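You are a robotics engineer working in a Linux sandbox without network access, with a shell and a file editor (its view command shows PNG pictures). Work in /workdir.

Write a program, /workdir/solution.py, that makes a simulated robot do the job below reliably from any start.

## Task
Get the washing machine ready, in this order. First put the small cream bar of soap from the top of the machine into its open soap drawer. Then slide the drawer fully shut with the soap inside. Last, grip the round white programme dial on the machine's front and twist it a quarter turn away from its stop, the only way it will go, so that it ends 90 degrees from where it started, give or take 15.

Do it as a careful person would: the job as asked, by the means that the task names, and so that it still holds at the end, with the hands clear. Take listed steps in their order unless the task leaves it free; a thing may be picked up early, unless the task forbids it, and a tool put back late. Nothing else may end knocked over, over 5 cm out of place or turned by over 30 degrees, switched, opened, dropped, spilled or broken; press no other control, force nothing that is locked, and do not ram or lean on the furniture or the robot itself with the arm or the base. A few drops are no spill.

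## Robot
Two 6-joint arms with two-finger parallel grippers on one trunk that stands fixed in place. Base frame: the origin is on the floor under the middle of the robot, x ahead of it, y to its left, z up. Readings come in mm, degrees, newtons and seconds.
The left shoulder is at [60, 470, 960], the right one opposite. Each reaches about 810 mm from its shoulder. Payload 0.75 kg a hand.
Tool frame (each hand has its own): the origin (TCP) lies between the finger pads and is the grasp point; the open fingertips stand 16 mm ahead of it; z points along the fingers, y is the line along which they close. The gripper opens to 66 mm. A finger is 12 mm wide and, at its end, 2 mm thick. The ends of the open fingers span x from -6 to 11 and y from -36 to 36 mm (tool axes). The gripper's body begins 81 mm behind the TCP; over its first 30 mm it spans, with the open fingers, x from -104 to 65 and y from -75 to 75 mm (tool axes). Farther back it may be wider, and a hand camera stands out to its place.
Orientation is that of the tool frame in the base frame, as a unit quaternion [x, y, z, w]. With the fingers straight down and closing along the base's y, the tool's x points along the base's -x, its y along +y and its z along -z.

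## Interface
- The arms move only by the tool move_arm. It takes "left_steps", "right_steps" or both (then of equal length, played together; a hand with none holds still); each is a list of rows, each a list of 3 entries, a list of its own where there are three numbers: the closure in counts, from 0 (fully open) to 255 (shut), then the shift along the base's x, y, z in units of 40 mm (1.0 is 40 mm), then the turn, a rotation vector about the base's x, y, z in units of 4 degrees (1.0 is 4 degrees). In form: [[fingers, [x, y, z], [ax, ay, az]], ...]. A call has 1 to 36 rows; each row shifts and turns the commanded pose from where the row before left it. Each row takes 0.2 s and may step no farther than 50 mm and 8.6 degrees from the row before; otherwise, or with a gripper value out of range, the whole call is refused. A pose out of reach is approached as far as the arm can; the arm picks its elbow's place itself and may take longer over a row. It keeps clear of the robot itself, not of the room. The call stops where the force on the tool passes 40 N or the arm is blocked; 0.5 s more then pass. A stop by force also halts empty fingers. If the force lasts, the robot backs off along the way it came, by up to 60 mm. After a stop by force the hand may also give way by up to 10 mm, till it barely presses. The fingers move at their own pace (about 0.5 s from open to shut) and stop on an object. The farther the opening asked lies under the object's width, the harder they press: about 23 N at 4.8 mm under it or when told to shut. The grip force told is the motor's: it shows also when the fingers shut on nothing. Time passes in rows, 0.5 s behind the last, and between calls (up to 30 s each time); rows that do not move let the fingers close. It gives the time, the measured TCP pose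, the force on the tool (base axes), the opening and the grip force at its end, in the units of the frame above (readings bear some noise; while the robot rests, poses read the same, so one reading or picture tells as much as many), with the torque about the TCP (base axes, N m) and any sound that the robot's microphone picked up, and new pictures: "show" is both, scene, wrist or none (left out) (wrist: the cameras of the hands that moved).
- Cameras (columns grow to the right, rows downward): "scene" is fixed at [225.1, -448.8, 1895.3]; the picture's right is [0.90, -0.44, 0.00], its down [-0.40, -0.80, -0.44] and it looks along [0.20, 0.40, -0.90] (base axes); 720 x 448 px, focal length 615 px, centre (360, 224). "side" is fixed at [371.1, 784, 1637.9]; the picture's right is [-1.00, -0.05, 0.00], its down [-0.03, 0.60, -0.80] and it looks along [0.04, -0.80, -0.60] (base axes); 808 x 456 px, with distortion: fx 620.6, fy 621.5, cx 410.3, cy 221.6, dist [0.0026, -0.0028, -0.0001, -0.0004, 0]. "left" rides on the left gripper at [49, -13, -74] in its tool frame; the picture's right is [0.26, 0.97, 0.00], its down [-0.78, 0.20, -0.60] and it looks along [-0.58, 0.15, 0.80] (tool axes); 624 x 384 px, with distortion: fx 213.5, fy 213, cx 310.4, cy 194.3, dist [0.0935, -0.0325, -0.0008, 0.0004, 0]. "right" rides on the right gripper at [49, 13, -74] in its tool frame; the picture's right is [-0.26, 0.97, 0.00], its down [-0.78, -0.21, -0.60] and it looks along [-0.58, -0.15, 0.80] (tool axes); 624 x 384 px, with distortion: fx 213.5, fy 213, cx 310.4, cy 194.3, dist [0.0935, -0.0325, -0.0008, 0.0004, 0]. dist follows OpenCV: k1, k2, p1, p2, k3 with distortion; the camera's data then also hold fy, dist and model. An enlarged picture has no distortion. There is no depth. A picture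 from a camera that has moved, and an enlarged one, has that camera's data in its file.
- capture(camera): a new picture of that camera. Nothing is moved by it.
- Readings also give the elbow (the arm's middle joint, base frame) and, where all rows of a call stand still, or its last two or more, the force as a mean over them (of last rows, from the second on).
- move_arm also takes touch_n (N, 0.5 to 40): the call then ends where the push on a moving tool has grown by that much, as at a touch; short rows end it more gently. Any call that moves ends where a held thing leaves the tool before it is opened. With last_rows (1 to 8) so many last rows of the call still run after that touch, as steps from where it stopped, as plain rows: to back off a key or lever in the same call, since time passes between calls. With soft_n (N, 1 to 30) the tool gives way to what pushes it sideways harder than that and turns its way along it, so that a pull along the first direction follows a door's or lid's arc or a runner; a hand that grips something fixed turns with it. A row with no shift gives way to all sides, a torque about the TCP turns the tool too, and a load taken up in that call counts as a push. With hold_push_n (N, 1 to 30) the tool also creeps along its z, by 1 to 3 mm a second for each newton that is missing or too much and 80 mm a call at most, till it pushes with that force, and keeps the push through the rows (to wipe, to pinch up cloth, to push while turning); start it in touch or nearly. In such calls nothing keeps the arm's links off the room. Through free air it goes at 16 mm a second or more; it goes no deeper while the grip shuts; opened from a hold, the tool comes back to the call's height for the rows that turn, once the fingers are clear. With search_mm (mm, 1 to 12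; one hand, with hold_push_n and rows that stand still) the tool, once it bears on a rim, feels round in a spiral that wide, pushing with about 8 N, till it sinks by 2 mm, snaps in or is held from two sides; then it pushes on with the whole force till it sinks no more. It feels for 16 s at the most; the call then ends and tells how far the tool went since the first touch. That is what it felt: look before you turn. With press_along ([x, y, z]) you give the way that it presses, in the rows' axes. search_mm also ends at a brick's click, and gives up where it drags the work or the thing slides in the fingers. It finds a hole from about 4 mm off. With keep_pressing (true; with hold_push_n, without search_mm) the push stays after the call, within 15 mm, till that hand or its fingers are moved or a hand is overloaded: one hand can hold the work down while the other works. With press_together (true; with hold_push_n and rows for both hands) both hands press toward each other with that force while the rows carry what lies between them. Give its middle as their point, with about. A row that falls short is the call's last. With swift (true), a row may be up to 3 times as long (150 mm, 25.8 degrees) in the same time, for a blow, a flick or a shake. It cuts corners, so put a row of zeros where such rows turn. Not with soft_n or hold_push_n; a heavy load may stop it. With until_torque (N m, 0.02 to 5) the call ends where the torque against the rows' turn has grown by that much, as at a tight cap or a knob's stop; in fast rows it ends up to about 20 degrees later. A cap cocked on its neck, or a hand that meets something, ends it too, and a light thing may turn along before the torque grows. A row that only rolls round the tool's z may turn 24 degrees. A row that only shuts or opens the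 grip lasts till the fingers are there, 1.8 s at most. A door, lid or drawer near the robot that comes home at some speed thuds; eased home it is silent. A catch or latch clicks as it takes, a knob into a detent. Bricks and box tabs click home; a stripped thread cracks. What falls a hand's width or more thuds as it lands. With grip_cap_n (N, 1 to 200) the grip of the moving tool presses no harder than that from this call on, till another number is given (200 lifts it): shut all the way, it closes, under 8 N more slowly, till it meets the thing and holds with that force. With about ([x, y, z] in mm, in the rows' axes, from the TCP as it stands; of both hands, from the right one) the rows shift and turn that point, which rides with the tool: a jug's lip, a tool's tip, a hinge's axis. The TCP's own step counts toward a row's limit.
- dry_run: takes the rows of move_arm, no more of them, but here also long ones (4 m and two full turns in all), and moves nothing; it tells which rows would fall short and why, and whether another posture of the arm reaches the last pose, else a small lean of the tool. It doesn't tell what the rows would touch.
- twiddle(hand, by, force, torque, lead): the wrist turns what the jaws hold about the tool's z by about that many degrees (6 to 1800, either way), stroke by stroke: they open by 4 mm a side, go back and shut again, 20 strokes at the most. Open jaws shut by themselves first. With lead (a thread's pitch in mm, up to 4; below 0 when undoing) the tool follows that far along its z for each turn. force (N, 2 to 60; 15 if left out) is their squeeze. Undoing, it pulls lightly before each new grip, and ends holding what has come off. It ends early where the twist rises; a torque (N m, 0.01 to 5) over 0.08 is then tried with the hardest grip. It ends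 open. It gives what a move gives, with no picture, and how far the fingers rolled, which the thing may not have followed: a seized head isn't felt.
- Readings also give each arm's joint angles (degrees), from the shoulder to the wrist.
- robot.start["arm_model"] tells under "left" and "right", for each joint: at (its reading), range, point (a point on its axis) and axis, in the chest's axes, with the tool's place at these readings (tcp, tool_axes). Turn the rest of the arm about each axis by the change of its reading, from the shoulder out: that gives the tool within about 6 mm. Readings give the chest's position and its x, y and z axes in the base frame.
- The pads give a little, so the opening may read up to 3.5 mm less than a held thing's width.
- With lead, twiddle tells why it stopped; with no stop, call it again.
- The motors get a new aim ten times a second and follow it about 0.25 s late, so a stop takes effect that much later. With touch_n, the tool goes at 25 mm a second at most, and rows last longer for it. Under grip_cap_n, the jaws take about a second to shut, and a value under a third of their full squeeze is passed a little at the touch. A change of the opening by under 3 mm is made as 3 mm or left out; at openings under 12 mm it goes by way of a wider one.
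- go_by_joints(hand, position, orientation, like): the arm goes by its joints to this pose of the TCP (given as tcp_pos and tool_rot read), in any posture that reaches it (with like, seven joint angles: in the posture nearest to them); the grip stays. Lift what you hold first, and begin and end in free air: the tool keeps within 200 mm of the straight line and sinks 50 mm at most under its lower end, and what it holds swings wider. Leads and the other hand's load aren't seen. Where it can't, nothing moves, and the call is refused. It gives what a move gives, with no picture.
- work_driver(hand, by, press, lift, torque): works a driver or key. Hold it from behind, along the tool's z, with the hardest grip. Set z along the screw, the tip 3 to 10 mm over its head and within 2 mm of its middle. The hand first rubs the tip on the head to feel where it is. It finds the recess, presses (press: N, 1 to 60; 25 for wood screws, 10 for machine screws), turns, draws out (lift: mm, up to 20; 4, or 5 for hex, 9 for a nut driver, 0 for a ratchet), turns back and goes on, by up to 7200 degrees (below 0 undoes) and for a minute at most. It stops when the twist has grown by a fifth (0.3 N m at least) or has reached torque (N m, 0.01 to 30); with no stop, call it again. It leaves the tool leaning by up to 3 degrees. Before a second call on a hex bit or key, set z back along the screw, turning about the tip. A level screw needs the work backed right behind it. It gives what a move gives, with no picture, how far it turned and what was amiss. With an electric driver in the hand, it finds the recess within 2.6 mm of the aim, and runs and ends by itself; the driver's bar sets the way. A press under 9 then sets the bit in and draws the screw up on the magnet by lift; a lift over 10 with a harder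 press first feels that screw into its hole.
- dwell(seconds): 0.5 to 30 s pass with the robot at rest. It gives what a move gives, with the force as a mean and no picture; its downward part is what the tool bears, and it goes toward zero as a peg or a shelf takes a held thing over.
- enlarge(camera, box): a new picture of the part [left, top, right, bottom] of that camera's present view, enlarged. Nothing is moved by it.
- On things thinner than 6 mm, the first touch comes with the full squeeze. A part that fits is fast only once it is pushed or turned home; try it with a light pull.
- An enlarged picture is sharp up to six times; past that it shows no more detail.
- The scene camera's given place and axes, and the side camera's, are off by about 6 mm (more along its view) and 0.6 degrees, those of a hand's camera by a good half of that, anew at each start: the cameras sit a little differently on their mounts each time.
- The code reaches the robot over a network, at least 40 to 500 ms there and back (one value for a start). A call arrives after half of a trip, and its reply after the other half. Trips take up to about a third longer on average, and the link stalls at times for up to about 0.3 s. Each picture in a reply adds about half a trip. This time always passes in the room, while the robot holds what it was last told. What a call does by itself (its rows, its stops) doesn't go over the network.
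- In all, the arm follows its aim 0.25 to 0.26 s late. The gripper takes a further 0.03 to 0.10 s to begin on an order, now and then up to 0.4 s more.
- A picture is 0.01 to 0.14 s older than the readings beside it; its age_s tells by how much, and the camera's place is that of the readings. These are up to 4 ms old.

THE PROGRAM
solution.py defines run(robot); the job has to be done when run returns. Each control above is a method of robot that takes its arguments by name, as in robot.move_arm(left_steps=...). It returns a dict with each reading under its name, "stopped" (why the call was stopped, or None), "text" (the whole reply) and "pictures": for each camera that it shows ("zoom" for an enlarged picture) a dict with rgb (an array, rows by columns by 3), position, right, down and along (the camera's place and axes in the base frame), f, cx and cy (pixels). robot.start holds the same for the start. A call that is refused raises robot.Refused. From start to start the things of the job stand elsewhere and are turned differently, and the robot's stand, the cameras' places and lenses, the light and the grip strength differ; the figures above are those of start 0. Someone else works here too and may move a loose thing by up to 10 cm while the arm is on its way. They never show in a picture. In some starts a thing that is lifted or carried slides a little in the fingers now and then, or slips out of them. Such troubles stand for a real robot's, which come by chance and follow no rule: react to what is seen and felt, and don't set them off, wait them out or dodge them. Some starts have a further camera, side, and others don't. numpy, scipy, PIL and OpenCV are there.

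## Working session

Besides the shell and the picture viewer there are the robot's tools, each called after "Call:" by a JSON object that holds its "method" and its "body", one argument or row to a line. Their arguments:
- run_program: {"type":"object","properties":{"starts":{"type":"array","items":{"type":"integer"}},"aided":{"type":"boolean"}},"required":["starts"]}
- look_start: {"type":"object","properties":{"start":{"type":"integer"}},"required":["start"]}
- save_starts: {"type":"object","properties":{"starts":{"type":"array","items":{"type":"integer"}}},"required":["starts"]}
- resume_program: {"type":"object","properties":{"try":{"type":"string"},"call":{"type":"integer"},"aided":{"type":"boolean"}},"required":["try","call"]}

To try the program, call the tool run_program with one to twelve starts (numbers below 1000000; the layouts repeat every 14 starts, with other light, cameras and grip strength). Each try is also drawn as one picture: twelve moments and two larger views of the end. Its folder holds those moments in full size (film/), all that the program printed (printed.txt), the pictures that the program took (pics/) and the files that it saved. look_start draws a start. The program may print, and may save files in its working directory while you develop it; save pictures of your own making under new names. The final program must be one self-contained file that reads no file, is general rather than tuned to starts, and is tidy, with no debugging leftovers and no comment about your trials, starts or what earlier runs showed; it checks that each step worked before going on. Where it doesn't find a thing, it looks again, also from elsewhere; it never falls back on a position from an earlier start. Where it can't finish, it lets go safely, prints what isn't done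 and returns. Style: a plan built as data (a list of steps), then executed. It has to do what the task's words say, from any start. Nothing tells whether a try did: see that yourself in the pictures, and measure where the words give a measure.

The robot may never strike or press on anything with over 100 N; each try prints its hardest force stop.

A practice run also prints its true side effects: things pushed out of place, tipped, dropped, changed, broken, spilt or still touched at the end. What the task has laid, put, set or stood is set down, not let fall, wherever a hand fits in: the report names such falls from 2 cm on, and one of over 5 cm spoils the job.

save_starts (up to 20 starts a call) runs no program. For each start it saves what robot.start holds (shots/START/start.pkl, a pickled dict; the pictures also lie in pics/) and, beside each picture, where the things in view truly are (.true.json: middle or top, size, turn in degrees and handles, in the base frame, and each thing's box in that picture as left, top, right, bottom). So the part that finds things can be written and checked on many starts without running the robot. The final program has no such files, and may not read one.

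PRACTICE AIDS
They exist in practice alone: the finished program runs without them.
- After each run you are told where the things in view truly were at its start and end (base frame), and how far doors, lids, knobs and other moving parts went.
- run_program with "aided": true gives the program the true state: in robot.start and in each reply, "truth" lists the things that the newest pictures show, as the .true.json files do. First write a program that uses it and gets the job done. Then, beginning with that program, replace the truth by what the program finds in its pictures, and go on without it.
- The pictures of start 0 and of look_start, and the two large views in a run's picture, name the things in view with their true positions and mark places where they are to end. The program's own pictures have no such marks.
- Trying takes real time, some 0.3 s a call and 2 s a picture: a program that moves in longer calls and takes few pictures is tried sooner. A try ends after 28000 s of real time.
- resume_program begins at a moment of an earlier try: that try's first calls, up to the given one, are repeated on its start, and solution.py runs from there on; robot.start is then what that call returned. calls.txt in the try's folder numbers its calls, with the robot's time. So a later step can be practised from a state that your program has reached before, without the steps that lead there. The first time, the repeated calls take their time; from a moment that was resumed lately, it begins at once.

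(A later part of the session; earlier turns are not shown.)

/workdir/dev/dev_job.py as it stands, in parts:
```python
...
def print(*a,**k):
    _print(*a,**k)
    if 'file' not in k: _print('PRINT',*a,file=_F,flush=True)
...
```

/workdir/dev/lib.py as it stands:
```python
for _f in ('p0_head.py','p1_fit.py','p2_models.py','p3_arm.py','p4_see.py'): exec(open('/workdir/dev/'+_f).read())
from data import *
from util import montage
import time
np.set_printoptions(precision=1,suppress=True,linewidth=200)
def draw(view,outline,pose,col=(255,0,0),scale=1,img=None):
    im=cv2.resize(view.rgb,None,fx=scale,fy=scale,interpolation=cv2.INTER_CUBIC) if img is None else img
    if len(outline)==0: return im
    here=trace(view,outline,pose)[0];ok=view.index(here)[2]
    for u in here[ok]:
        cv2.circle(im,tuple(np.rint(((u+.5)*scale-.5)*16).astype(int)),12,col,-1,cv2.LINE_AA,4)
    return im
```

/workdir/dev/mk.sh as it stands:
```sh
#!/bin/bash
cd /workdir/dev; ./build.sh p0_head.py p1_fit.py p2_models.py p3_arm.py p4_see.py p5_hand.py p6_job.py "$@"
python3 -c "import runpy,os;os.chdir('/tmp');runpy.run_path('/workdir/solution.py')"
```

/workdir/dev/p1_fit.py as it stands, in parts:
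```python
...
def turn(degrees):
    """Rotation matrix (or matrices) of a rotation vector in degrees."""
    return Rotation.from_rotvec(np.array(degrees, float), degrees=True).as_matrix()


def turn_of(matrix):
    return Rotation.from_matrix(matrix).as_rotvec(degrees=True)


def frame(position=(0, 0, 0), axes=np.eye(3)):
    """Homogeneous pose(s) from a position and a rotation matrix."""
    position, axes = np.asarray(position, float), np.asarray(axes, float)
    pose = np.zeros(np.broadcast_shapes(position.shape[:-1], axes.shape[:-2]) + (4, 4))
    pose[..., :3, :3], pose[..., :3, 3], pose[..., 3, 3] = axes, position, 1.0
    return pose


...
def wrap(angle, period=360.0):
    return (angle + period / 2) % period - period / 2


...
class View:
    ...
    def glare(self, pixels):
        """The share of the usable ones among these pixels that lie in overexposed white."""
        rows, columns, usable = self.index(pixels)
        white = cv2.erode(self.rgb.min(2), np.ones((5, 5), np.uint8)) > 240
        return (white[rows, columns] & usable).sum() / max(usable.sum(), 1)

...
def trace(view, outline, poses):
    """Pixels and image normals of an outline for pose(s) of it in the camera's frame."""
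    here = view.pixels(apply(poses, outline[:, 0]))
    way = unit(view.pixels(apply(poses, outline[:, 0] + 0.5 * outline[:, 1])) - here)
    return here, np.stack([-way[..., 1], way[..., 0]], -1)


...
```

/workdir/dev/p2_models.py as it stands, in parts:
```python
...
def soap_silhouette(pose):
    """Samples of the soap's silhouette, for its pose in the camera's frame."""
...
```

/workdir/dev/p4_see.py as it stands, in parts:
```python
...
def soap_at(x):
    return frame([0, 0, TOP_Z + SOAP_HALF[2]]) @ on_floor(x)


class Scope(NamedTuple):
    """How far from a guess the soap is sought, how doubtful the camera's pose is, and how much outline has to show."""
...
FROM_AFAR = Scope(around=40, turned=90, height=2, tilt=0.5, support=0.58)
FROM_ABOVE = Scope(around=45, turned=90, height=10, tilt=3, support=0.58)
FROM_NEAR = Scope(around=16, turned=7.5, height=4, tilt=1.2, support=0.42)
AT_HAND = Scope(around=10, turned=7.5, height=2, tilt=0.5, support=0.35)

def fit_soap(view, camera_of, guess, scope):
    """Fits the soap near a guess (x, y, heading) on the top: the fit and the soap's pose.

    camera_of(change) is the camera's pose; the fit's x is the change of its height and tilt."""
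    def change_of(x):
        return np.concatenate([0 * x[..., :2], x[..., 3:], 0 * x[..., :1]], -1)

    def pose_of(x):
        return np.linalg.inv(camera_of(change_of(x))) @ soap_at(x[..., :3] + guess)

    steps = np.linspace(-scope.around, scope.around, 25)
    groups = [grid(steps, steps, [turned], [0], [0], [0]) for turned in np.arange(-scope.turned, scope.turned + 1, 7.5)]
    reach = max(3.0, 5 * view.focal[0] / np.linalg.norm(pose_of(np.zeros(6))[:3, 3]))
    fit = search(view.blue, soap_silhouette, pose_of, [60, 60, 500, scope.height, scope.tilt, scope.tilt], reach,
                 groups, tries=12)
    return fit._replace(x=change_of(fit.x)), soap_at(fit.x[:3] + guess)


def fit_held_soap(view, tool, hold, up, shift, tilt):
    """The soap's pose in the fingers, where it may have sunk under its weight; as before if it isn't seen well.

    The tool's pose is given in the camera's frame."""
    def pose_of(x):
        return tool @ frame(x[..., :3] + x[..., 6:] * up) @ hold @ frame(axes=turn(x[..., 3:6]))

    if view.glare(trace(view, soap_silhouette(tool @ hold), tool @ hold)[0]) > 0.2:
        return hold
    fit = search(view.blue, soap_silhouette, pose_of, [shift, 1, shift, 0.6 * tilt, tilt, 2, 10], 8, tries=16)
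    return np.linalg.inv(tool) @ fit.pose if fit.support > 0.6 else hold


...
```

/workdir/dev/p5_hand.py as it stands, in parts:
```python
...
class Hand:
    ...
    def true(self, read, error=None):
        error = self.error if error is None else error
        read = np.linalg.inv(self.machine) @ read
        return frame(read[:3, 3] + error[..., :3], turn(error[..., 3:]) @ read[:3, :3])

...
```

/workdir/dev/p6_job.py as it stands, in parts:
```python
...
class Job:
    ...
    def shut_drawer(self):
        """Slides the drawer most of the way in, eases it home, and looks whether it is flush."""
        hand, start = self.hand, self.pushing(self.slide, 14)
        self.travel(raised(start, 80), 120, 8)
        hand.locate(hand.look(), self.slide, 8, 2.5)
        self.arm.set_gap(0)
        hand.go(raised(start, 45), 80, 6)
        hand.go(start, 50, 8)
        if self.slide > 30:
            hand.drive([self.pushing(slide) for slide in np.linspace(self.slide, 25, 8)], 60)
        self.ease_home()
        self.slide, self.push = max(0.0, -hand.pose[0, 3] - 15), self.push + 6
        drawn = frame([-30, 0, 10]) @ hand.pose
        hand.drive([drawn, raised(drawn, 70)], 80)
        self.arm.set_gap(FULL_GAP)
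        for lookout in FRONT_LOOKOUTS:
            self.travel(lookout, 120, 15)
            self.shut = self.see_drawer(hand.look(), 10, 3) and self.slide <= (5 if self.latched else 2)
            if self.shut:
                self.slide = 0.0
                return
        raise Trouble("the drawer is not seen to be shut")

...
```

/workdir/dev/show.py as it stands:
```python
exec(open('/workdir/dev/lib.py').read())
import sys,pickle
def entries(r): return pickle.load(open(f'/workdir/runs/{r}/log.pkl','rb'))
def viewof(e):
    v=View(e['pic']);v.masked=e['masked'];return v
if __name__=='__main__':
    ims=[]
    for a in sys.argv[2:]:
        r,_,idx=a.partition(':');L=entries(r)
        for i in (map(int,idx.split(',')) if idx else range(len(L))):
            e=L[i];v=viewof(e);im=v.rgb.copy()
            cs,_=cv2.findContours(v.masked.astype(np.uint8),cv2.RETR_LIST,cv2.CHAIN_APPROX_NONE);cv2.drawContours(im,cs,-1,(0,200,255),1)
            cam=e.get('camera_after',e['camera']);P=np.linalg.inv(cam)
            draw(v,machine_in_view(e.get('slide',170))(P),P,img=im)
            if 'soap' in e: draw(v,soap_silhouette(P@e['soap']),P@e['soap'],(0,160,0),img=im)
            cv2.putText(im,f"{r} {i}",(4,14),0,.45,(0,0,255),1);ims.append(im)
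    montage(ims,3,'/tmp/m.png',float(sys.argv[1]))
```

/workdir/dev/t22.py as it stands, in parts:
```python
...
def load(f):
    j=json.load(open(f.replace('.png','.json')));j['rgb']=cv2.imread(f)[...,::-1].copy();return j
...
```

Call:
{"method": "save_starts", "body": {
  "starts": [260,261,262,263,264,265,266,267,268,269,270,271,272,273,274,275,276,277,278,279]
}}

```text
shots/260: start.pkl, pics/000_scene.true.json, pics/000_right.true.json, pics/000_left.true.json, pics/000_side.true.json
shots/261: start.pkl, pics/000_scene.true.json, pics/000_right.true.json, pics/000_left.true.json, pics/000_side.true.json
shots/262: start.pkl, pics/000_scene.true.json, pics/000_right.true.json, pics/000_left.true.json, pics/000_side.true.json
shots/263: start.pkl, pics/000_scene.true.json, pics/000_right.true.json, pics/000_left.true.json, pics/000_side.true.json
shots/264: start.pkl, pics/000_scene.true.json, pics/000_right.true.json, pics/000_left.true.json, pics/000_side.true.json
shots/265: start.pkl, pics/000_scene.true.json, pics/000_right.true.json, pics/000_left.true.json, pics/000_side.true.json
shots/266: start.pkl, pics/000_scene.true.json, pics/000_right.true.json, pics/000_left.true.json, pics/000_side.true.json
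shots/267: start.pkl, pics/000_scene.true.json, pics/000_right.true.json, pics/000_left.true.json, pics/000_side.true.json
shots/268: start.pkl, pics/000_scene.true.json, pics/000_right.true.json, pics/000_left.true.json, pics/000_side.true.json
shots/269: start.pkl, pics/000_scene.true.json, pics/000_right.true.json, pics/000_left.true.json, pics/000_side.true.json
shots/270: start.pkl, pics/000_scene.true.json, pics/000_right.true.json, pics/000_left.true.json, pics/000_side.true.json
shots/271: start.pkl, pics/000_scene.true.json, pics/000_right.true.json, pics/000_left.true.json, pics/000_side.true.json
shots/272: start.pkl, pics/000_scene.true.json, pics/000_right.true.json, pics/000_left.true.json, pics/000_side.true.json
shots/273: start.pkl, pics/000_scene.true.json, pics/000_right.true.json, pics/000_left.true.json, pics/000_side.true.json
shots/274: start.pkl, pics/000_scene.true.json, pics/000_right.true.json, pics/000_left.true.json, pics/000_side.true.json
shots/275: start.pkl, pics/000_scene.true.json, pics/000_right.true.json, pics/000_left.true.json, pics/000_side.true.json
shots/276: start.pkl, pics/000_scene.true.json, pics/000_right.true.json, pics/000_left.true.json, pics/000_side.true.json
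shots/277: start.pkl, pics/000_scene.true.json, pics/000_right.true.json, pics/000_left.true.json, pics/000_side.true.json
shots/278: start.pkl, pics/000_scene.true.json, pics/000_right.true.json, pics/000_left.true.json, pics/000_side.true.json
shots/279: start.pkl, pics/000_scene.true.json, pics/000_right.true.json, pics/000_left.true.json, pics/000_side.true.json
```

Call:
{"method": "save_starts", "body": {
  "starts": [280,281,282,283,284,285,286,287,288,289,290,291,292,293,294,295,296,297,298,299]
}}

```text
shots/280: start.pkl, pics/000_scene.true.json, pics/000_right.true.json, pics/000_left.true.json, pics/000_side.true.json
shots/281: start.pkl, pics/000_scene.true.json, pics/000_right.true.json, pics/000_left.true.json, pics/000_side.true.json
shots/282: start.pkl, pics/000_scene.true.json, pics/000_right.true.json, pics/000_left.true.json, pics/000_side.true.json
shots/283: start.pkl, pics/000_scene.true.json, pics/000_right.true.json, pics/000_left.true.json, pics/000_side.true.json
shots/284: start.pkl, pics/000_scene.true.json, pics/000_right.true.json, pics/000_left.true.json, pics/000_side.true.json
shots/285: start.pkl, pics/000_scene.true.json, pics/000_right.true.json, pics/000_left.true.json, pics/000_side.true.json
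shots/286: start.pkl, pics/000_scene.true.json, pics/000_right.true.json, pics/000_left.true.json, pics/000_side.true.json
shots/287: start.pkl, pics/000_scene.true.json, pics/000_right.true.json, pics/000_left.true.json, pics/000_side.true.json
shots/288: start.pkl, pics/000_scene.true.json, pics/000_right.true.json, pics/000_left.true.json, pics/000_side.true.json
shots/289: start.pkl, pics/000_scene.true.json, pics/000_right.true.json, pics/000_left.true.json, pics/000_side.true.json
shots/290: start.pkl, pics/000_scene.true.json, pics/000_right.true.json, pics/000_left.true.json, pics/000_side.true.json
shots/291: start.pkl, pics/000_scene.true.json, pics/000_right.true.json, pics/000_left.true.json, pics/000_side.true.json
shots/292: start.pkl, pics/000_scene.true.json, pics/000_right.true.json, pics/000_left.true.json, pics/000_side.true.json
shots/293: start.pkl, pics/000_scene.true.json, pics/000_right.true.json, pics/000_left.true.json, pics/000_side.true.json
shots/294: start.pkl, pics/000_scene.true.json, pics/000_right.true.json, pics/000_left.true.json, pics/000_side.true.json
shots/295: start.pkl, pics/000_scene.true.json, pics/000_right.true.json, pics/000_left.true.json, pics/000_side.true.json
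shots/296: start.pkl, pics/000_scene.true.json, pics/000_right.true.json, pics/000_left.true.json, pics/000_side.true.json
shots/297: start.pkl, pics/000_scene.true.json, pics/000_right.true.json, pics/000_left.true.json, pics/000_side.true.json
shots/298: start.pkl, pics/000_scene.true.json, pics/000_right.true.json, pics/000_left.true.json, pics/000_side.true.json
shots/299: start.pkl, pics/000_scene.true.json, pics/000_right.true.json, pics/000_left.true.json, pics/000_side.true.json
```

```bash
cd /workdir/dev && ./mk.sh && python3 - <<'E'
import glob,cv2,numpy as np,re
R={}
for s in range(200,300):
    im=cv2.imread(f'/workdir/shots/{s}/pics/000_right.png').astype(float);lin=(im/255)**2.2
    R[s]=(round(lin.mean(),3),round(float(np.median(im[300:,:60])),1),round((im.min(2)>245).mean(),3))
for s,v in sorted(R.items(),key=lambda kv:-kv[1][0])[:12]: print(s,[float(x) for x in v])
for s,v in sorted(R.items(),key=lambda kv:kv[1][0])[:5]: print(s,[float(x) for x in v])
E
grep -v "inch\|reply\|^  drive" ../runs/038_start3001/dev.txt | cut -c1-170
```

```text
255 [0.404, 84.0, 0.053]
257 [0.379, 87.0, 0.057]
232 [0.356, 77.0, 0.017]
210 [0.333, 78.0, 0.015]
259 [0.329, 72.0, 0.002]
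298 [0.328, 94.0, 0.004]
281 [0.317, 80.0, 0.015]
289 [0.317, 73.0, 0.0]
245 [0.312, 54.0, 0.001]
283 [0.307, 91.0, 0.0]
292 [0.301, 78.0, 0.001]
220 [0.3, 89.0, 0.029]
279 [0.147, 63.0, 0.0]
218 [0.158, 59.0, 0.0]
239 [0.161, 47.0, 0.0]
265 [0.163, 42.0, 0.0]
216 [0.165, 50.0, 0.0]
== find the washing machine
  find_slide 170.0
  obstacles [[159.0, 234.0, 39.0]]
== see what stands on it
look 0 look_round/attempt hand [ -65.5   36.3 1008.6] gap 65.9 mount [ 0.1 -0.6  1. ]
  locate True [ 6.6 14.6 -2.2 -3.4 -1.3  0.9] sup 0.77 n 275
  obstacles [[159.0, 238.0, 52.0], [370.0, -183.0, 52.0]]
== take the soap
look 1 find_soap/take_soap hand [ -60.1  -29.6 1026.4] gap 65.9 mount [ 0.1 -0.6  0.9]
  locate True [ 6.7 14.6 -1.5 -3.3 -0.8  1.1] sup 0.84 n 261
  spot (array([171.2, -18.5]), np.float64(56.0), array([ 0.3, -0. , -0.1])) lastfit 0.64 n 81 true (array([168., -19., 860.]), 56.0, 0)
  touch take pitch 36 skew 0 d 664 rel 29 st 541 room 127
look 2 see_soap_again/close_in hand [128.9 -83.3 962.8] gap 65.9 mount [ 0.1 -0.6  0.9]
  spot None lastfit 0.47 n 73 true (array([168., -19., 860.]), 56.0, 0)
look 3 see_soap_again/close_in hand [128.9 -83.3 962.8] gap 65.9 mount [ 0.1 -0.6  0.9]
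  spot None lastfit 0.47 n 73 true (array([168., -19., 860.]), 56.0, 0)
look 4 see_soap_again/close_in hand [128.9 -83.3 962.8] gap 65.9 mount [ 0.1 -0.6  0.9]
  spot None lastfit 0.46 n 73 true (array([168., -19., 860.]), 56.0, 0)
PRINT take the soap: the soap is no longer seen where it lay
== FAILED take the soap
== back off
== take the soap
look 5 find_soap/take_soap hand [ -62.4  -28.5 1025.6] gap 65.9 mount [ 0.1 -0.6  0.9]
  locate True [ 6.8 14.7 -1.7 -3.4 -0.8  1.2] sup 0.77 n 261
  spot None lastfit 0.46 n 81 true (array([168., -19., 860.]), 56.0, 0)
  spot (array([167.6, -20.1]), np.float64(56.1), array([0., 0., 0.])) lastfit 0.94 n 90 true (array([168., -19., 860.]), 56.0, 0)
  touch take pitch 36 skew 0 d 660 rel 29 st 537 room 129
look 6 see_soap_again/close_in hand [125.9 -83.3 963.5] gap 65.9 mount [ 0.1 -0.6  0.9]
  spot None lastfit 0.43 n 73 true (array([168., -19., 860.]), 56.0, 0)
look 7 see_soap_again/close_in hand [125.9 -83.3 963.5] gap 65.9 mount [ 0.1 -0.6  0.9]
  spot None lastfit 0.43 n 73 true (array([168., -19., 860.]), 56.0, 0)
look 8 see_soap_again/close_in hand [125.9 -83.3 963.5] gap 65.9 mount [ 0.1 -0.6  0.9]
  spot None lastfit 0.58 n 73 true (array([168., -19., 860.]), 56.0, 0)
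PRINT take the soap: the soap is no longer seen where it lay
== FAILED take the soap
== back off
== take the soap
look 9 find_soap/take_soap hand [ -61.   -31.2 1029.3] gap 65.9 mount [ 0.1 -0.6  0.9]
  locate True [ 6.9 14.6 -1.5 -3.4 -0.8  1.1] sup 0.78 n 254
  spot None lastfit 0.50 n 81 true (array([168., -19., 860.]), 56.0, 0)
  spot (array([167.5, -20.1]), np.float64(56.6), array([0., 0., 0.])) lastfit 0.95 n 90 true (array([168., -19., 860.]), 56.0, 0)
  touch take pitch 36 skew 0 d 660 rel 29 st 538 room 129
look 10 see_soap_again/close_in hand [124.8 -83.  960.1] gap 65.9 mount [ 0.1 -0.6  0.9]
  spot None lastfit 0.49 n 73 true (array([168., -19., 860.]), 56.0, 0)
look 11 see_soap_again/close_in hand [124.8 -83.  960.1] gap 65.9 mount [ 0.1 -0.6  0.9]
  spot None lastfit 0.52 n 73 true (array([168., -19., 860.]), 56.0, 0)
look 12 see_soap_again/close_in hand [124.8 -83.  960.1] gap 65.9 mount [ 0.1 -0.6  0.9]
  spot None lastfit 0.46 n 73 true (array([168., -19., 860.]), 56.0, 0)
PRINT take the soap: the soap is no longer seen where it lay
== FAILED take the soap
== back off
== take the soap
look 13 find_soap/take_soap hand [ -58.2  -29.4 1026.2] gap 65.9 mount [ 0.1 -0.6  0.9]
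  locate True [ 6.7 14.8 -1.5 -3.3 -0.9  1.2] sup 0.78 n 252
  spot None lastfit 0.49 n 81 true (array([168., -19., 860.]), 56.0, 0)
  spot (array([167.5, -20.1]), np.float64(56.6), array([0., 0., 0.])) lastfit 0.95 n 90 true (array([168., -19., 860.]), 56.0, 0)
  touch take pitch 36 skew 0 d 660 rel 29 st 538 room 129
look 14 see_soap_again/close_in hand [126.7 -80.2 963.8] gap 65.9 mount [ 0.1 -0.6  0.9]
  spot None lastfit 0.46 n 74 true (array([168., -19., 860.]), 56.0, 0)
look 15 see_soap_again/close_in hand [126.7 -80.2 963.8] gap 65.9 mount [ 0.1 -0.6  0.9]
  spot None lastfit 0.44 n 74 true (array([168., -19., 860.]), 56.0, 0)
look 16 see_soap_again/close_in hand [126.7 -80.2 963.8] gap 65.9 mount [ 0.1 -0.6  0.9]
  spot None lastfit 0.46 n 74 true (array([168., -19., 860.]), 56.0, 0)
PRINT take the soap: the soap is no longer seen where it lay
== FAILED take the soap
== back off
== take the soap
look 17 find_soap/take_soap hand [ -62.3  -30.6 1026.1] gap 65.9 mount [ 0.1 -0.6  0.9]
  locate True [ 6.8 14.7 -1.7 -3.4 -0.9  1.2] sup 0.79 n 262
  spot None lastfit 0.47 n 81 true (array([168., -19., 860.]), 56.0, 0)
  spot (array([167.7, -20.1]), np.float64(56.2), array([0., 0., 0.])) lastfit 0.93 n 90 true (array([168., -19., 860.]), 56.0, 0)
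  touch take pitch 36 skew 0 d 660 rel 29 st 538 room 129
look 18 see_soap_again/close_in hand [125.2 -82.6 964.4] gap 65.9 mount [ 0.1 -0.6  0.9]
  spot (array([177.1, -21. ]), np.float64(55.4), array([-5.6,  0.5,  0.6])) lastfit 0.61 n 73 true (array([168., -19., 860.]), 56.0, 0)
  touch take pitch 36 skew 0 d 668 rel 29 st 545 room 121
look 19 see_soap_again/close_in hand [153.  -57.  909.5] gap 65.9 mount [ 0.1 -0.6  0.9]
  spot None lastfit 0.40 n 69 true (array([168., -19., 860.]), 56.0, 0)
look 20 see_soap_again/close_in hand [153.  -57.  909.5] gap 65.9 mount [ 0.1 -0.6  0.9]
  spot (array([176.7, -22.1]), np.float64(55.7), array([ 1. ,  0. , -0.1])) lastfit 0.42 n 69 true (array([168., -19., 860.]), 56.0, 0)
look 21 see_soap_again/close_in hand [166.6 -35.8 870.5] gap 65.9 mount [ 0.1 -0.6  0.9]
  spot (array([175.4, -23.3]), np.float64(55.2), array([-0.9,  0. ,  0. ])) lastfit 0.40 n 57 true (array([168., -19., 860.]), 56.0, 0)
  grip [-6.5 -0.  16.4] ang 54.4 gap 47.2 20.8
== put the soap into the drawer
look 22 see_hold/g hand [ 62.4   9.4 941.1] gap 47.2 mount [ 0.1 -0.6  0.9]
  hold [-6.5 -0.  16.4] sup 0.40 ang 54.4 soap est [ 64.1  11.8 923.9] true (array([ 61.,  17., 926.]), 60.0, 68)
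look 23 see_hold/g hand [-88.1 205.3 914. ] gap 47.2 mount [ 0.1 -0.6  0.9]
  hold [-6.5 -0.  16.4] sup 0.40 ang 54.4 soap est [-84.9 209.2 897.2] true (array([-89., 214., 900.]), -89.0, 71)
  locate True [ 3.7 16.6 -4.8 -2.2 -2.   2. ] sup 0.66 n 142
look 24 see_hold/g hand [-83.5 214.6 889.7] gap 47.2 mount [ 0.1 -0.6  0.9]
  hold [-6.5 -0.  16.4] sup 0.66 ang 54.4 soap est [-80.3 218.2 873. ] true (array([-82., 222., 873.]), -90.0, 70)
  locate True [ 2.2 16.3 -5.5 -2.3 -2.2  2.2] sup 0.75 n 135
look 25 see_hold/g hand [-84.8 215.1 834.3] gap 47.2 mount [ 0.1 -0.6  0.9]
  hold [-6.5 -0.  16.4] sup 0.75 ang 54.4 soap est [-81.9 217.1 817.2] true (array([-81., 220., 818.]), -90.0, 64)
  locate True [ 3.1 16.1 -4.  -2.  -2.3  2.3] sup 0.69 n 115
look 26 soap_in_drawer/stow_soap hand [-85.8 214.5 898. ] gap 65.9 mount [ 0.1 -0.6  0.9]
  locate True [ 4.7 15.7 -4.7 -2.1 -2.   1.9] sup 0.77 n 167
  find_slide 169.0
  drawer True 169.0 true 170.0 (array([-77., 225., 751.]), -89.0, 0)
  tray True
== shut the drawer
look 27 shut_drawer/attempt hand [-199.   141.5  888.2] gap 65.9 mount [ 0.1 -0.6  0.9]
  locate True [10.2 14.2 -0.5 -2.2 -1.8  1.9] sup 0.75 n 282
look 28 shut_drawer/attempt hand [-67.6  62.4 934.9] gap 65.9 mount [ 0.1 -0.6  0.9]
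  locate True [ 6.7 16.4 -1.9 -2.3 -1.5  0.8] sup 0.66 n 103
  find_slide 7.0
  drawer True 7.0 true -0.0 (array([ 93., 225., 751.]), -89.0, 0)
look 29 shut_drawer/attempt hand [-44.3 107.  946.9] gap 65.9 mount [ 0.1 -0.6  0.9]
  locate True [10.9  8.   4.  -3.4 -1.4  1.3] sup 0.62 n 74
  find_slide None
  drawer False 7.0 true -0.0 (array([ 93., 225., 751.]), -89.0, 0)
PRINT shut the drawer: the drawer is not seen to be shut
== FAILED shut the drawer
== back off
== shut the drawer
look 30 shut_drawer/attempt hand [-41.3 144.4 884.8] gap 65.9 mount [ 0.1 -0.6  0.9]
  locate True [ 9.3 16.   4.1 -1.6 -2.4  3.5] sup 0.45 n 141
look 31 shut_drawer/attempt hand [-69.6  61.3 934.3] gap 65.9 mount [ 0.1 -0.6  0.9]
  locate True [ 6.5 16.4 -2.1 -2.3 -1.5  0.8] sup 0.69 n 107
  find_slide 2.0
  drawer True 2.0 true -0.0 (array([ 93., 225., 751.]), -89.0, 0)
== turn the dial a quarter turn
look 32 turn_dial/attempt hand [-68.8  -1.9 807.9] gap 65.9 mount [ 0.1 -0.6  0.9]
  locate True [ 8.9 26.1  9.1 -1.8  0.9  2.8] sup 0.66 n 147
look 33 see_dial/turn_dial hand [-53.7   4.6 774.4] gap 65.9 mount [ 0.1 -0.6  0.9]
  locate True [ 5.2 30.7  5.  -0.7 -0.3  3.3] sup 0.66 n 123
  dial -0.07996737464563353 true 0.0
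look 34 see_dial/turn_dial hand [-52.1  -0.4 774.8] gap 65.9 mount [ 0.1 -0.6  0.9]
  locate True [ 5.  30.7  4.5 -0.9 -1.2  3.3] sup 0.66 n 109
  dial 91.45247030861265 true 89.8
== take the hand away
PRINT The soap is in the drawer, the drawer is shut and the dial is turned.
```

```bash
cd /workdir/dev && python3 show.py 1 038_start3001:28,29,31 038_start20:2,3,4 && grep -v "inch\|reply\|^  drive" ../runs/038_start20/dev.txt | cut -c1-170 | sed -n 8,45p
```

```text
== take the soap
look 1 find_soap/take_soap hand [ -57.   -29.1 1026.2] gap 66.0 mount [ 2.1 -0.8 -0.7]
  locate True [-3.3 -1.8 -1.5 -0.6  1.  -0.2] sup 0.88 n 256
  spot (array([97.6, 64.2]), np.float64(35.1), array([ 0.6,  0.1, -0.2])) lastfit 0.89 n 59 true (array([ 95.,  62., 860.]), 34.0, 0)
  touch take pitch 36 skew 0 d 629 rel -1 st 502 room 36
look 2 see_soap_again/close_in hand [ 35.7  19.7 962.4] gap 66.0 mount [ 2.2 -0.8 -0.7]
  spot (array([97. , 66.2]), np.float64(34.5), array([-4. ,  1.4, -1.8])) lastfit 0.97 n 72 true (array([ 95.,  62., 860.]), 34.0, 0)
  touch take pitch 36 skew 0 d 630 rel -2 st 510 room 33
look 3 see_soap_again/close_in hand [ 59.7  43.4 911.9] gap 66.0 mount [ 2.2 -0.8 -0.7]
  spot None lastfit 0.12 n 73 true (array([156.,  52., 860.]), 42.0, 0)
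look 4 see_soap_again/close_in hand [ 59.7  43.4 911.9] gap 66.0 mount [ 2.2 -0.8 -0.7]
  spot None lastfit 0.11 n 73 true (array([156.,  52., 860.]), 42.0, 0)
look 5 see_soap_again/close_in hand [ 59.7  43.4 911.9] gap 66.0 mount [ 2.2 -0.8 -0.7]
  spot None lastfit 0.12 n 73 true (array([156.,  52., 860.]), 42.0, 0)
PRINT take the soap: the soap is no longer seen where it lay
== FAILED take the soap
== back off
== take the soap
look 6 find_soap/take_soap hand [ -58.7  -29.5 1027.2] gap 66.0 mount [ 2.2 -0.8 -0.7]
  locate True [-3.3 -1.9 -1.7 -0.6  1.  -0.2] sup 0.88 n 261
  spot (array([161.1,  55.1]), np.float64(42.0), array([ 1.2,  0.2, -0.4])) lastfit 0.95 n 77 true (array([156.,  52., 860.]), 42.0, 0)
  touch take pitch 36 skew 0 d 676 rel 9 st 551 room 61
look 7 see_soap_again/close_in hand [106.1   3.7 965.3] gap 66.0 mount [ 2.2 -0.8 -0.7]
  spot (array([157.9,  56.1]), np.float64(42.1), array([-3.6,  1.5, -1.9])) lastfit 0.98 n 74 true (array([156.,  52., 860.]), 42.0, 0)
  touch take pitch 39 skew 0 d 674 rel 9 st 547 room 59
look 8 see_soap_again/close_in hand [121.   26.8 906.8] gap 66.0 mount [ 2.2 -0.8 -0.7]
  spot (array([156.2,  55.4]), np.float64(42.3), array([ 1.6, -0.5,  0. ])) lastfit 0.94 n 66 true (array([156.,  52., 860.]), 42.0, 0)
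look 9 see_soap_again/close_in hand [143.7  43.5 869.8] gap 66.0 mount [ 2.2 -0.8 -0.7]
  spot (array([155. ,  55.1]), np.float64(42.5), array([ 0.7, -0.2,  0. ])) lastfit 0.68 n 58 true (array([156.,  52., 860.]), 42.0, 0)
  grip [-4.5  0.  18.1] ang 51.1 gap 46.9 32.9
== put the soap into the drawer
look 10 see_hold/g hand [ 63.   11.  941.8] gap 46.9 mount [ 2.2 -0.8 -0.7]
  hold [-4.6 -0.2 22.1] sup 0.89 ang 49.0 soap est [ 66.7  17.3 920.6] true (array([ 66.,  17., 925.]), 59.0, 71)
look 11 see_hold/g hand [-85.1 204.3 913.4] gap 46.9 mount [ 2.2 -0.8 -0.7]
  hold [-1.6  0.3 20.7] sup 0.74 ang 50.9 soap est [-81.6 214.3 895.6] true (array([-79., 213., 896.]), -90.0, 73)
  locate True [-0.7 -2.9 -1.7 -0.3 -0.   0.1] sup 0.70 n 160
look 12 see_hold/g hand [-84.9 215.6 893.4] gap 46.9 mount [ 2.2 -0.8 -0.7]
  hold [-2.5  0.2 20.6] sup 0.73 ang 50.0 soap est [-81.5 224.4 874.5] true (array([-81., 225., 875.]), -90.0, 74)
```

View /tmp/m.png

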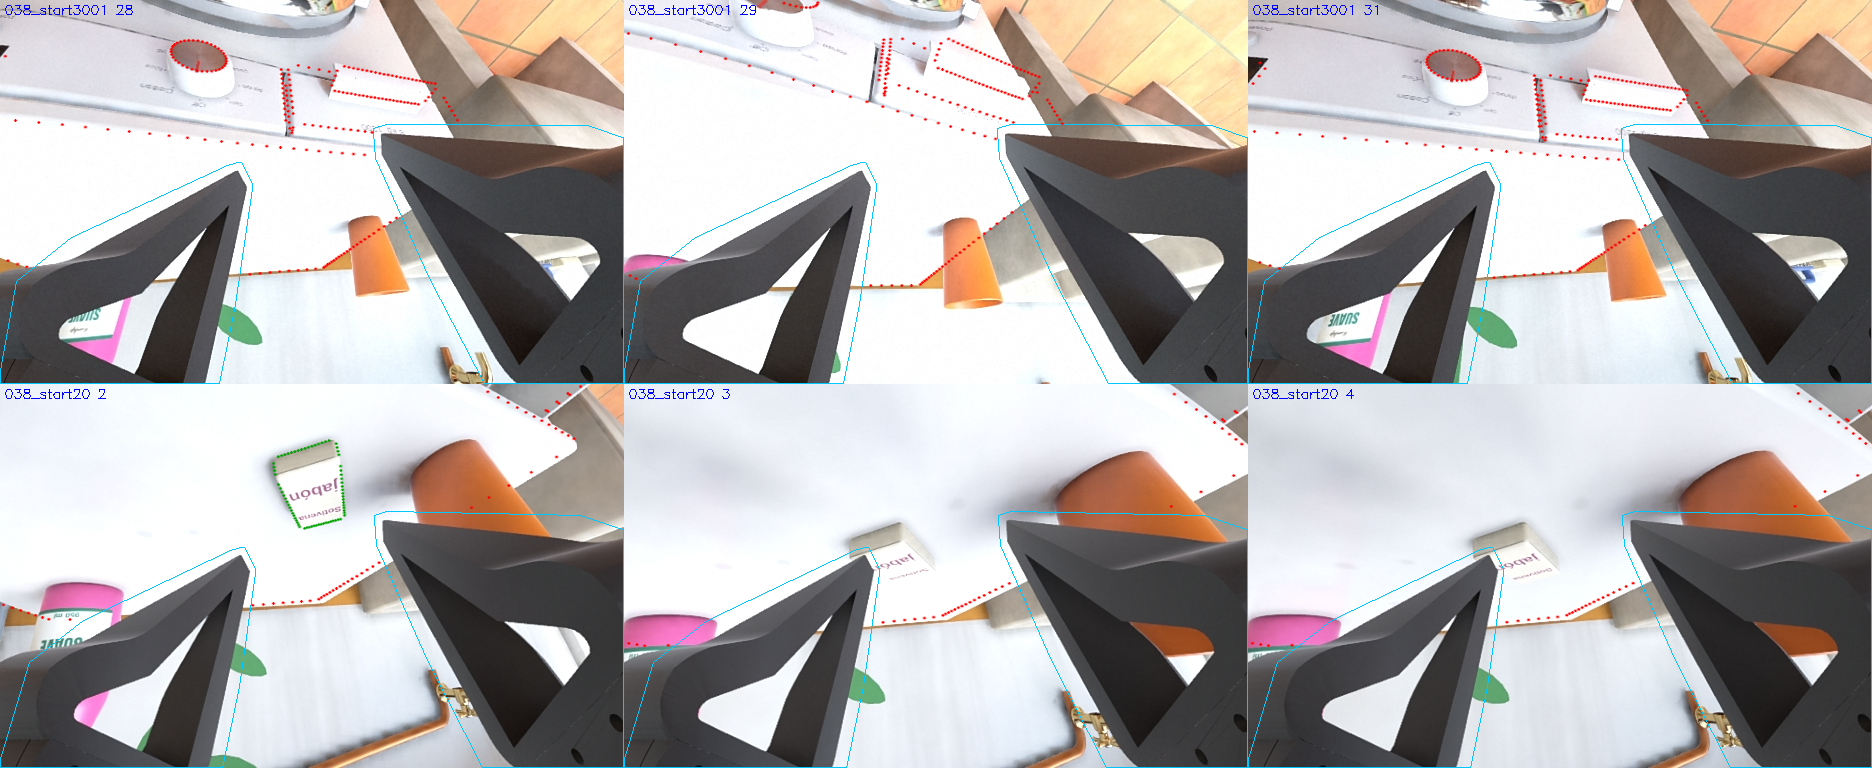

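```bash
cd /workdir/dev && cat > t29.py <<'E'
exec(open('show.py').read().split("if __name__")[0])
import glob
def cam_of(e):
    h=e['hand']
    return lambda x: frame(h[:3,3]+x[...,:3],turn(x[...,3:])@h[:3,:3])@e['mount']
rng=np.random.default_rng(1);R=[]
for r in ['038_start3001','038_start1003','038_start20','036_start107','036_start1000','035_start107','021_start107','021_start122','036_start159','036_start2013']:
    L=entries(r);T=open(f'/workdir/runs/{r}/dev.txt').read().split('\n')
    for i,e in enumerate(L):
        if not e['tag'].startswith(('see_soap_again','find_soap')): continue
        t=e['truth']['soap'];true=np.r_[(np.array(t['centre'])-e['truth']['O'])[:2],wrap(t['yaw']+90,180)]
        v=viewof(e);z=e['hand'][2,3]
        name='FROM_AFAR' if z>1000 else 'FROM_ABOVE' if z>935 else 'FROM_NEAR' if z>888 else 'AT_HAND'
        if e['gap']<60: continue
        scope=globals()[name]
        # where the soap is in the hand's belief
        ft,sp=fit_soap(v,cam_of(e),true,Scope(25,7.5,scope.height,scope.tilt,0))
        base=np.r_[sp[:2,3],true[2]]
        for kind in ('same','same','moved','moved','moved','moved'):
            a=rng.uniform(0,2*np.pi);d=rng.uniform(0,.6*scope.around) if kind=='same' else rng.uniform(1.2*scope.around,100 if rng.random()<.5 else 2.5*scope.around)
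            guess=base+[d*np.cos(a),d*np.sin(a),rng.normal()*(2 if kind=='same' else 20)]
            f,s=fit_soap(v,cam_of(e),guess,scope)
            px=trace(v,soap_silhouette(f.pose),f.pose)[0]
            g=v.glare(px) if len(px) else 0
            err=np.linalg.norm(s[:2,3]-base[:2]);da=abs(wrap(turn_of(s[:3,:3])[2]-base[2],180))
            R.append(dict(r=r,i=i,name=name,kind=kind,sup=f.support,n=f.count,g=g,err=err,da=da,off=np.linalg.norm(s[:2,3]-guess[:2]),dg=abs(wrap(turn_of(s[:3,:3])[2]-guess[2],180)),base_err=np.linalg.norm(base[:2]-true[:2]),base_sup=ft.support))
pickle.dump(R,open('t29.pkl','wb'));print(len(R))
E
timeout 570 python3 t29.py
```

```text
534
```

```bash
cd /workdir/dev && cat > t30.py <<'E'
import pickle,numpy as np
R=pickle.load(open('t29.pkl','rb'))
AR=dict(FROM_AFAR=40,FROM_ABOVE=45,FROM_NEAR=16,AT_HAND=10);TH=dict(FROM_AFAR=.58,FROM_ABOVE=.58,FROM_NEAR=.42,AT_HAND=.35)
for name in AR:
    S=[r for r in R if r['name']==name and r['n']>=40 and (name=='FROM_AFAR' or r['off']<=1.3*AR[name])]
    ok=[r for r in S if r['err']<5 and r['da']<5];bad=[r for r in S if not(r['err']<5 and r['da']<5)]
    print(name,len(ok),len(bad))
    print('  right',[(round(r['sup'],2).item(),round(float(r['g']),2)) for r in sorted(ok,key=lambda r:r['sup'])[:36:2]])
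    print('  wrong',[(round(r['sup'],2).item(),round(float(r['g']),2),round(r['err']),round(r['da']),r['kind'][0]) for r in sorted(bad,key=lambda r:-r['sup'])[:14]])
    for k in (0,.5,.7,1):
        acc=lambda r:r['sup']>TH[name]*(1-k*min(r['g'],.5))
        print('   k',k,'right refused',sum(not acc(r) for r in ok),'wrong taken',sum(acc(r) for r in bad))
print(sorted({(round(r['base_err']),r['r'],r['i']) for r in R})[-6:])
E
python3 t30.py
```

```text
FROM_AFAR 53 70
  right [(0.38, 0.51), (0.42, 0.48), (0.42, 0.49), (0.45, 0.53), (0.46, 0.44), (0.47, 0.48), (0.47, 0.41), (0.47, 0.41), (0.49, 0.48), (0.5, 0.47), (0.5, 0.47), (0.53, 0.31), (0.65, 0.28), (0.65, 0.28), (0.69, 0.41), (0.89, 0.0), (0.9, 0.0), (0.9, 0.0)]
  wrong [(0.66, 0.0, 0, 6, 's'), (0.66, 0.0, 0, 6, 's'), (0.62, 0.0, 19, 89, 'm'), (0.58, 0.0, 7, 6, 'm'), (0.56, 0.0, 7, 1, 'm'), (0.54, 0.0, 122, 37, 'm'), (0.53, 0.0, 122, 37, 'm'), (0.51, 0.0, 22, 89, 'm'), (0.51, 0.41, 58, 1, 'm'), (0.51, 0.41, 58, 1, 'm'), (0.49, 0.33, 26, 1, 'm'), (0.39, 0.39, 19, 90, 'm'), (0.39, 0.47, 65, 14, 'm'), (0.38, 0.51, 21, 87, 'm')]
   k 0 right refused 23 wrong taken 3
   k 0.5 right refused 5 wrong taken 6
   k 0.7 right refused 0 wrong taken 8
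   k 1 right refused 0 wrong taken 13
FROM_ABOVE 67 82
  right [(0.26, 0.57), (0.43, 0.55), (0.43, 0.53), (0.44, 0.55), (0.44, 0.54), (0.45, 0.54), (0.45, 0.53), (0.46, 0.51), (0.46, 0.53), (0.46, 0.53), (0.47, 0.49), (0.49, 0.44), (0.52, 0.47), (0.52, 0.47), (0.56, 0.45), (0.62, 0.44), (0.64, 0.36), (0.64, 0.27)]
  wrong [(0.59, 0.0, 5, 0, 'm'), (0.59, 0.0, 5, 0, 'm'), (0.54, 0.04, 109, 1, 'm'), (0.51, 0.06, 109, 3, 'm'), (0.51, 0.06, 110, 3, 'm'), (0.46, 0.42, 19, 90, 'm'), (0.45, 0.57, 80, 89, 'm'), (0.43, 0.33, 41, 1, 'm'), (0.42, 0.4, 7, 0, 'm'), (0.41, 0.48, 71, 1, 'm'), (0.41, 0.48, 72, 1, 'm'), (0.4, 0.0, 128, 18, 'm'), (0.4, 0.49, 69, 1, 'm'), (0.4, 0.52, 70, 0, 'm')]
   k 0 right refused 29 wrong taken 2
   k 0.5 right refused 6 wrong taken 4
   k 0.7 right refused 2 wrong taken 13
   k 1 right refused 2 wrong taken 30
FROM_NEAR 46 48
  right [(0.37, 0.57), (0.4, 0.57), (0.42, 0.54), (0.44, 0.59), (0.45, 0.52), (0.57, 0.33), (0.58, 0.33), (0.6, 0.45), (0.65, 0.26), (0.68, 0.26), (0.69, 0.27), (0.69, 0.26), (0.73, 0.33), (0.83, 0.06), (0.87, 0.36), (0.94, 0.0), (0.94, 0.32), (0.95, 0.32)]
  wrong [(0.54, 0.0, 11, 1, 'm'), (0.36, 0.43, 9, 0, 'm'), (0.31, 0.32, 3, 13, 'm'), (0.26, 0.63, 25, 1, 'm'), (0.26, 0.0, 25, 0, 'm'), (0.26, 0.54, 39, 2, 'm'), (0.24, 0.71, 14, 88, 'm'), (0.24, 0.37, 18, 3, 'm'), (0.23, 0.42, 15, 0, 'm'), (0.21, 0.0, 47, 2, 'm'), (0.21, 0.65, 25, 89, 'm'), (0.21, 0.3, 53, 2, 'm'), (0.21, 0.67, 23, 88, 'm'), (0.2, 0.81, 65, 0, 'm')]
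   k 0 right refused 3 wrong taken 1
   k 0.5 right refused 0 wrong taken 2
   k 0.7 right refused 0 wrong taken 2
   k 1 right refused 0 wrong taken 8
AT_HAND 33 16
  right [(0.37, 0.42), (0.37, 0.42), (0.4, 0.56), (0.43, 0.51), (0.44, 0.44), (0.46, 0.37), (0.53, 0.27), (0.54, 0.31), (0.58, 0.28), (0.68, 0.43), (0.69, 0.26), (0.69, 0.0), (0.75, 0.0), (0.75, 0.0), (0.8, 0.0), (0.82, 0.0), (0.82, 0.0)]
  wrong [(0.41, 0.0, 5, 6, 'm'), (0.39, 0.43, 5, 5, 'm'), (0.38, 0.0, 62, 2, 'm'), (0.31, 0.52, 17, 3, 'm'), (0.3, 0.48, 30, 0, 'm'), (0.24, 0.56, 12, 1, 'm'), (0.23, 0.48, 29, 0, 'm'), (0.16, 0.43, 16, 30, 'm'), (0.16, 0.38, 45, 64, 'm'), (0.16, 0.27, 21, 65, 'm'), (0.15, 0.48, 9, 2, 'm'), (0.15, 0.36, 17, 27, 'm'), (0.15, 0.56, 23, 1, 'm'), (0.13, 0.47, 24, 3, 'm')]
   k 0 right refused 0 wrong taken 3
   k 0.5 right refused 0 wrong taken 5
   k 0.7 right refused 0 wrong taken 6
   k 1 right refused 0 wrong taken 7
[(15, '021_start107', 3), (15, '035_start107', 3), (15, '036_start107', 3), (16, '021_start107', 6), (16, '021_start107', 7), (21, '035_start107', 14)]
```

```bash
cd /workdir/dev && python3 - <<'E'
s=open('p4_see.py').read()
old='''def fit_soap(view, camera_of, guess, scope):'''
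new='''def soap_glare(view, pose):
    """The share of the soap's silhouette that is lost in overexposed white."""
    return view.glare(trace(view, soap_silhouette(pose), pose)[0])


def fit_soap(view, camera_of, guess, scope):'''
assert old in s;s=s.replace(old,new)
old='''    return fit._replace(x=change_of(fit.x)), soap_at(fit.x[:3] + guess)
'''
new='''    support = fit.support / (1 - 0.5 * soap_glare(view, fit.pose))
    return fit._replace(x=change_of(fit.x), support=support), soap_at(fit.x[:3] + guess)
'''
assert old in s;s=s.replace(old,new)
old="    if view.glare(trace(view, soap_silhouette(tool @ hold), tool @ hold)[0]) > 0.2:"
assert old in s;s=s.replace(old,"    if soap_glare(view, tool @ hold) > 0.2:")
open('p4_see.py','w').write(s)
s=open('p6_job.py').read()
old="(5 if self.latched else 2)"
assert old in s
open('p6_job.py','w').write(s.replace(old,"(9 if self.latched else 2)"))
E
./mk.sh dev_log.py dev_job.py; grep -h -B3 -A3 "click" ../runs/038_start*/dev.txt ../runs/036_start*/dev.txt | grep "inch\|click" | cut -c1-150 | head -70
```

```text
  inch tcp [509.1 -30.5 798.8] F [-12.3 -13.7   6.8] t 105.7
  inch tcp [510.4 -30.4 798.8] F [-12.5 -12.6   7.4] t 106.6
  inch tcp [511.5 -30.9 798.9] F [-11.6 -13.7   5.7] t 107.5
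    reply {'heard': 'click'}
  inch tcp [515.  -31.  799.5] F [-12.3 -13.1   6.4] t 108.4
  inch tcp [515.4 -30.9 799.4] F [-9.6 -6.4  6.1] t 109.3
  inch tcp [515.5 -30.8 799.3] F [-17.2 -16.7   9.3] t 110.2
    reply {'heard': 'click, click'}
  drive [-19.7   0.8 777.4] err [-6.3  4.  -3.6] 1.9 deg q [  44.   58.  108. -157.   77.   80.] F [-18. -10.  13.] st 407 t 143.6  ['heard: click, cl
  inch tcp [447.7 -20.4 805.1] F [-10.1 -13.6   6.1] t 110.7
  inch tcp [449.9 -20.6 805.3] F [-11.5 -13.4   5.8] t 111.4
  inch tcp [452.2 -20.5 805.6] F [-10.1 -13.2   6.1] t 112.2
    reply {'heard': 'click'}
  inch tcp [454.1 -20.9 806.2] F [ -9.4 -14.    6.4] t 113.0
  inch tcp [455.3 -20.8 806.2] F [-11.5 -15.3   6.7] t 113.7
  inch tcp [455.4 -20.5 806. ] F [-15.8 -18.3   8.9] t 114.6
    reply {'heard': 'click, click'}
  drive [-20.    0.4 775.7] err [-0.4 -1.4 -0.3] 1.1 deg q [  51.   58.  116. -147.   85.   88.] F [-3. -6. 11.] st 371 t 148.9  ['heard: click, click
  inch tcp [453.6 -24.3 803.7] F [-11.3 -14.    7.7] t 179.8
  inch tcp [456.1 -24.3 803.5] F [-11.7 -15.5   6.9] t 180.8
  inch tcp [457.2 -24.2 803.7] F [-11.  -13.7   6.5] t 181.7
    reply {'heard': 'click'}
  inch tcp [460.4 -24.3 804. ] F [-10.9 -15.1   6.3] t 182.7
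  inch tcp [460.9 -24.2 804. ] F [-12.1 -15.6   7. ] t 183.6
  inch tcp [460.9 -24.2 803.8] F [-16.  -16.    8.4] t 184.6
    reply {'heard': 'click, click'}
  drive [-19.5   0.2 774.2] err [ 4.5 -4.2  4. ] 1.0 deg q [  50.   58.  116. -143.   85.   88.] F [-2. -5. 15.] st 370 t 265.2  ['heard: click, click
  inch tcp [448.3 -19.5 803.2] F [ -9.8 -12.8   6.4] t 102.5
  inch tcp [450.9 -19.4 803.1] F [-11.  -14.1   5.7] t 103.4
  inch tcp [453.  -19.5 803.2] F [-10.6 -13.7   5.3] t 104.3
    reply {'heard': 'click'}
  inch tcp [454.6 -20.  803.7] F [-10.1 -13.7   6. ] t 105.2
  inch tcp [455.1 -20.  803.7] F [-10.6 -14.6   7. ] t 106.0
  inch tcp [455.1 -19.8 803.6] F [-11.1 -10.9   6.2] t 106.9
    reply {'heard': 'click, click'}
  drive [-20.2   0.6 777.5] err [-0.4  0.2 -2. ] 1.6 deg q [  51.   57.  117. -146.   84.   87.] F [8. 2. 3.] st 370 t 151.7  ['heard: click, click']
  inch tcp [506.9 -25.5 800.2] F [-12.3 -12.3   7.1] t 104.7
  inch tcp [510.  -25.6 800.4] F [-11.3 -12.8   7.1] t 105.6
  inch tcp [511.9 -26.3 800.1] F [-11.9 -13.    6. ] t 106.5
    reply {'heard': 'click'}
  inch tcp [515.2 -27.7 800.7] F [-12.8 -15.8   7. ] t 107.4
  inch tcp [515.3 -27.7 800.6] F [-14.2 -15.7   8.6] t 108.3
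  inch tcp [515.5 -27.3 800.3] F [-20.9 -20.4  10.7] t 109.2
    reply {'heard': 'click, click'}
  drive [-18.9   0.  774.6] err [-6.1  1.6 -1.5] 1.1 deg q [  44.   58.  107. -156.   79.   80.] F [-26. -14.  18.] st 409 t 142.9  ['heard: click, cl
  inch tcp [455.5 -23.3 805.7] F [-12.1 -14.4   5.7] t 124.6
  inch tcp [456.7 -23.4 805.8] F [-11.4 -15.1   7. ] t 125.5
  inch tcp [459.6 -23.5 806.2] F [-10.1 -15.    6.1] t 126.4
    reply {'heard': 'click'}
  inch tcp [460.1 -23.6 806.2] F [-7.3 -7.9  5.4] t 127.2
  inch tcp [461.  -23.8 806. ] F [-15.3 -18.2   7.8] t 128.1
    reply {'heard': 'click, click'}
  drive [-21.1   2.  777. ] err [ 3.7 -1.2  1.7] 0.8 deg q [  50.   56.  117. -143.   84.   87.] F [6. 0. 7.] st 365 t 162.9  ['heard: click, click']
  inch tcp [460.  -80.6 798.7] F [-9.5 -7.8  6.1] t 130.7
  inch tcp [461.9 -80.4 799. ] F [-11.9 -11.1   6. ] t 131.8
  inch tcp [464.5 -81.1 799.2] F [ -9.7 -11.1   6.2] t 132.8
    reply {'heard': 'click'}
  inch tcp [466.  -81.2 799.9] F [ -9.4 -11.8   5.3] t 133.9
  inch tcp [466.5 -81.  799.7] F [-13.3 -13.6   8.1] t 135.0
  inch tcp [466.6 -80.1 799.4] F [-15.1 -13.4   9.3] t 136.1
    reply {'heard': 'click, click'}
  drive [-21.2   1.1 774.9] err [ 4.  -2.7  3.2] 0.9 deg q [  42.   55.  125. -149.   89.   87.] F [ 2. -2.  9.] st 331 t 173.0  ['heard: click, click
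  inch tcp [507.5 -27.4 797.9] F [-13.9 -14.6   6.6] t 225.9
  inch tcp [510.6 -27.5 798.1] F [-12.8 -13.8   5.7] t 226.9
  inch tcp [511.9 -27.9 798.4] F [-11.7 -13.8   7.3] t 227.9
    reply {'heard': 'click'}
  inch tcp [514.4 -29.1 798.3] F [-15.2 -17.8   8.6] t 228.8
  inch tcp [514.5 -28.9 798.1] F [-19.3 -18.9   9.8] t 229.8
    reply {'heard': 'click, click'}
  drive [-18.6  -1.4 775. ] err [ 0.3 -1.2  1.6] 2.2 deg q [  43.   59.  109. -154.   80.   84.] F [ 1. -4.  9.] st 399 t 273.8  ['heard: click, click
```

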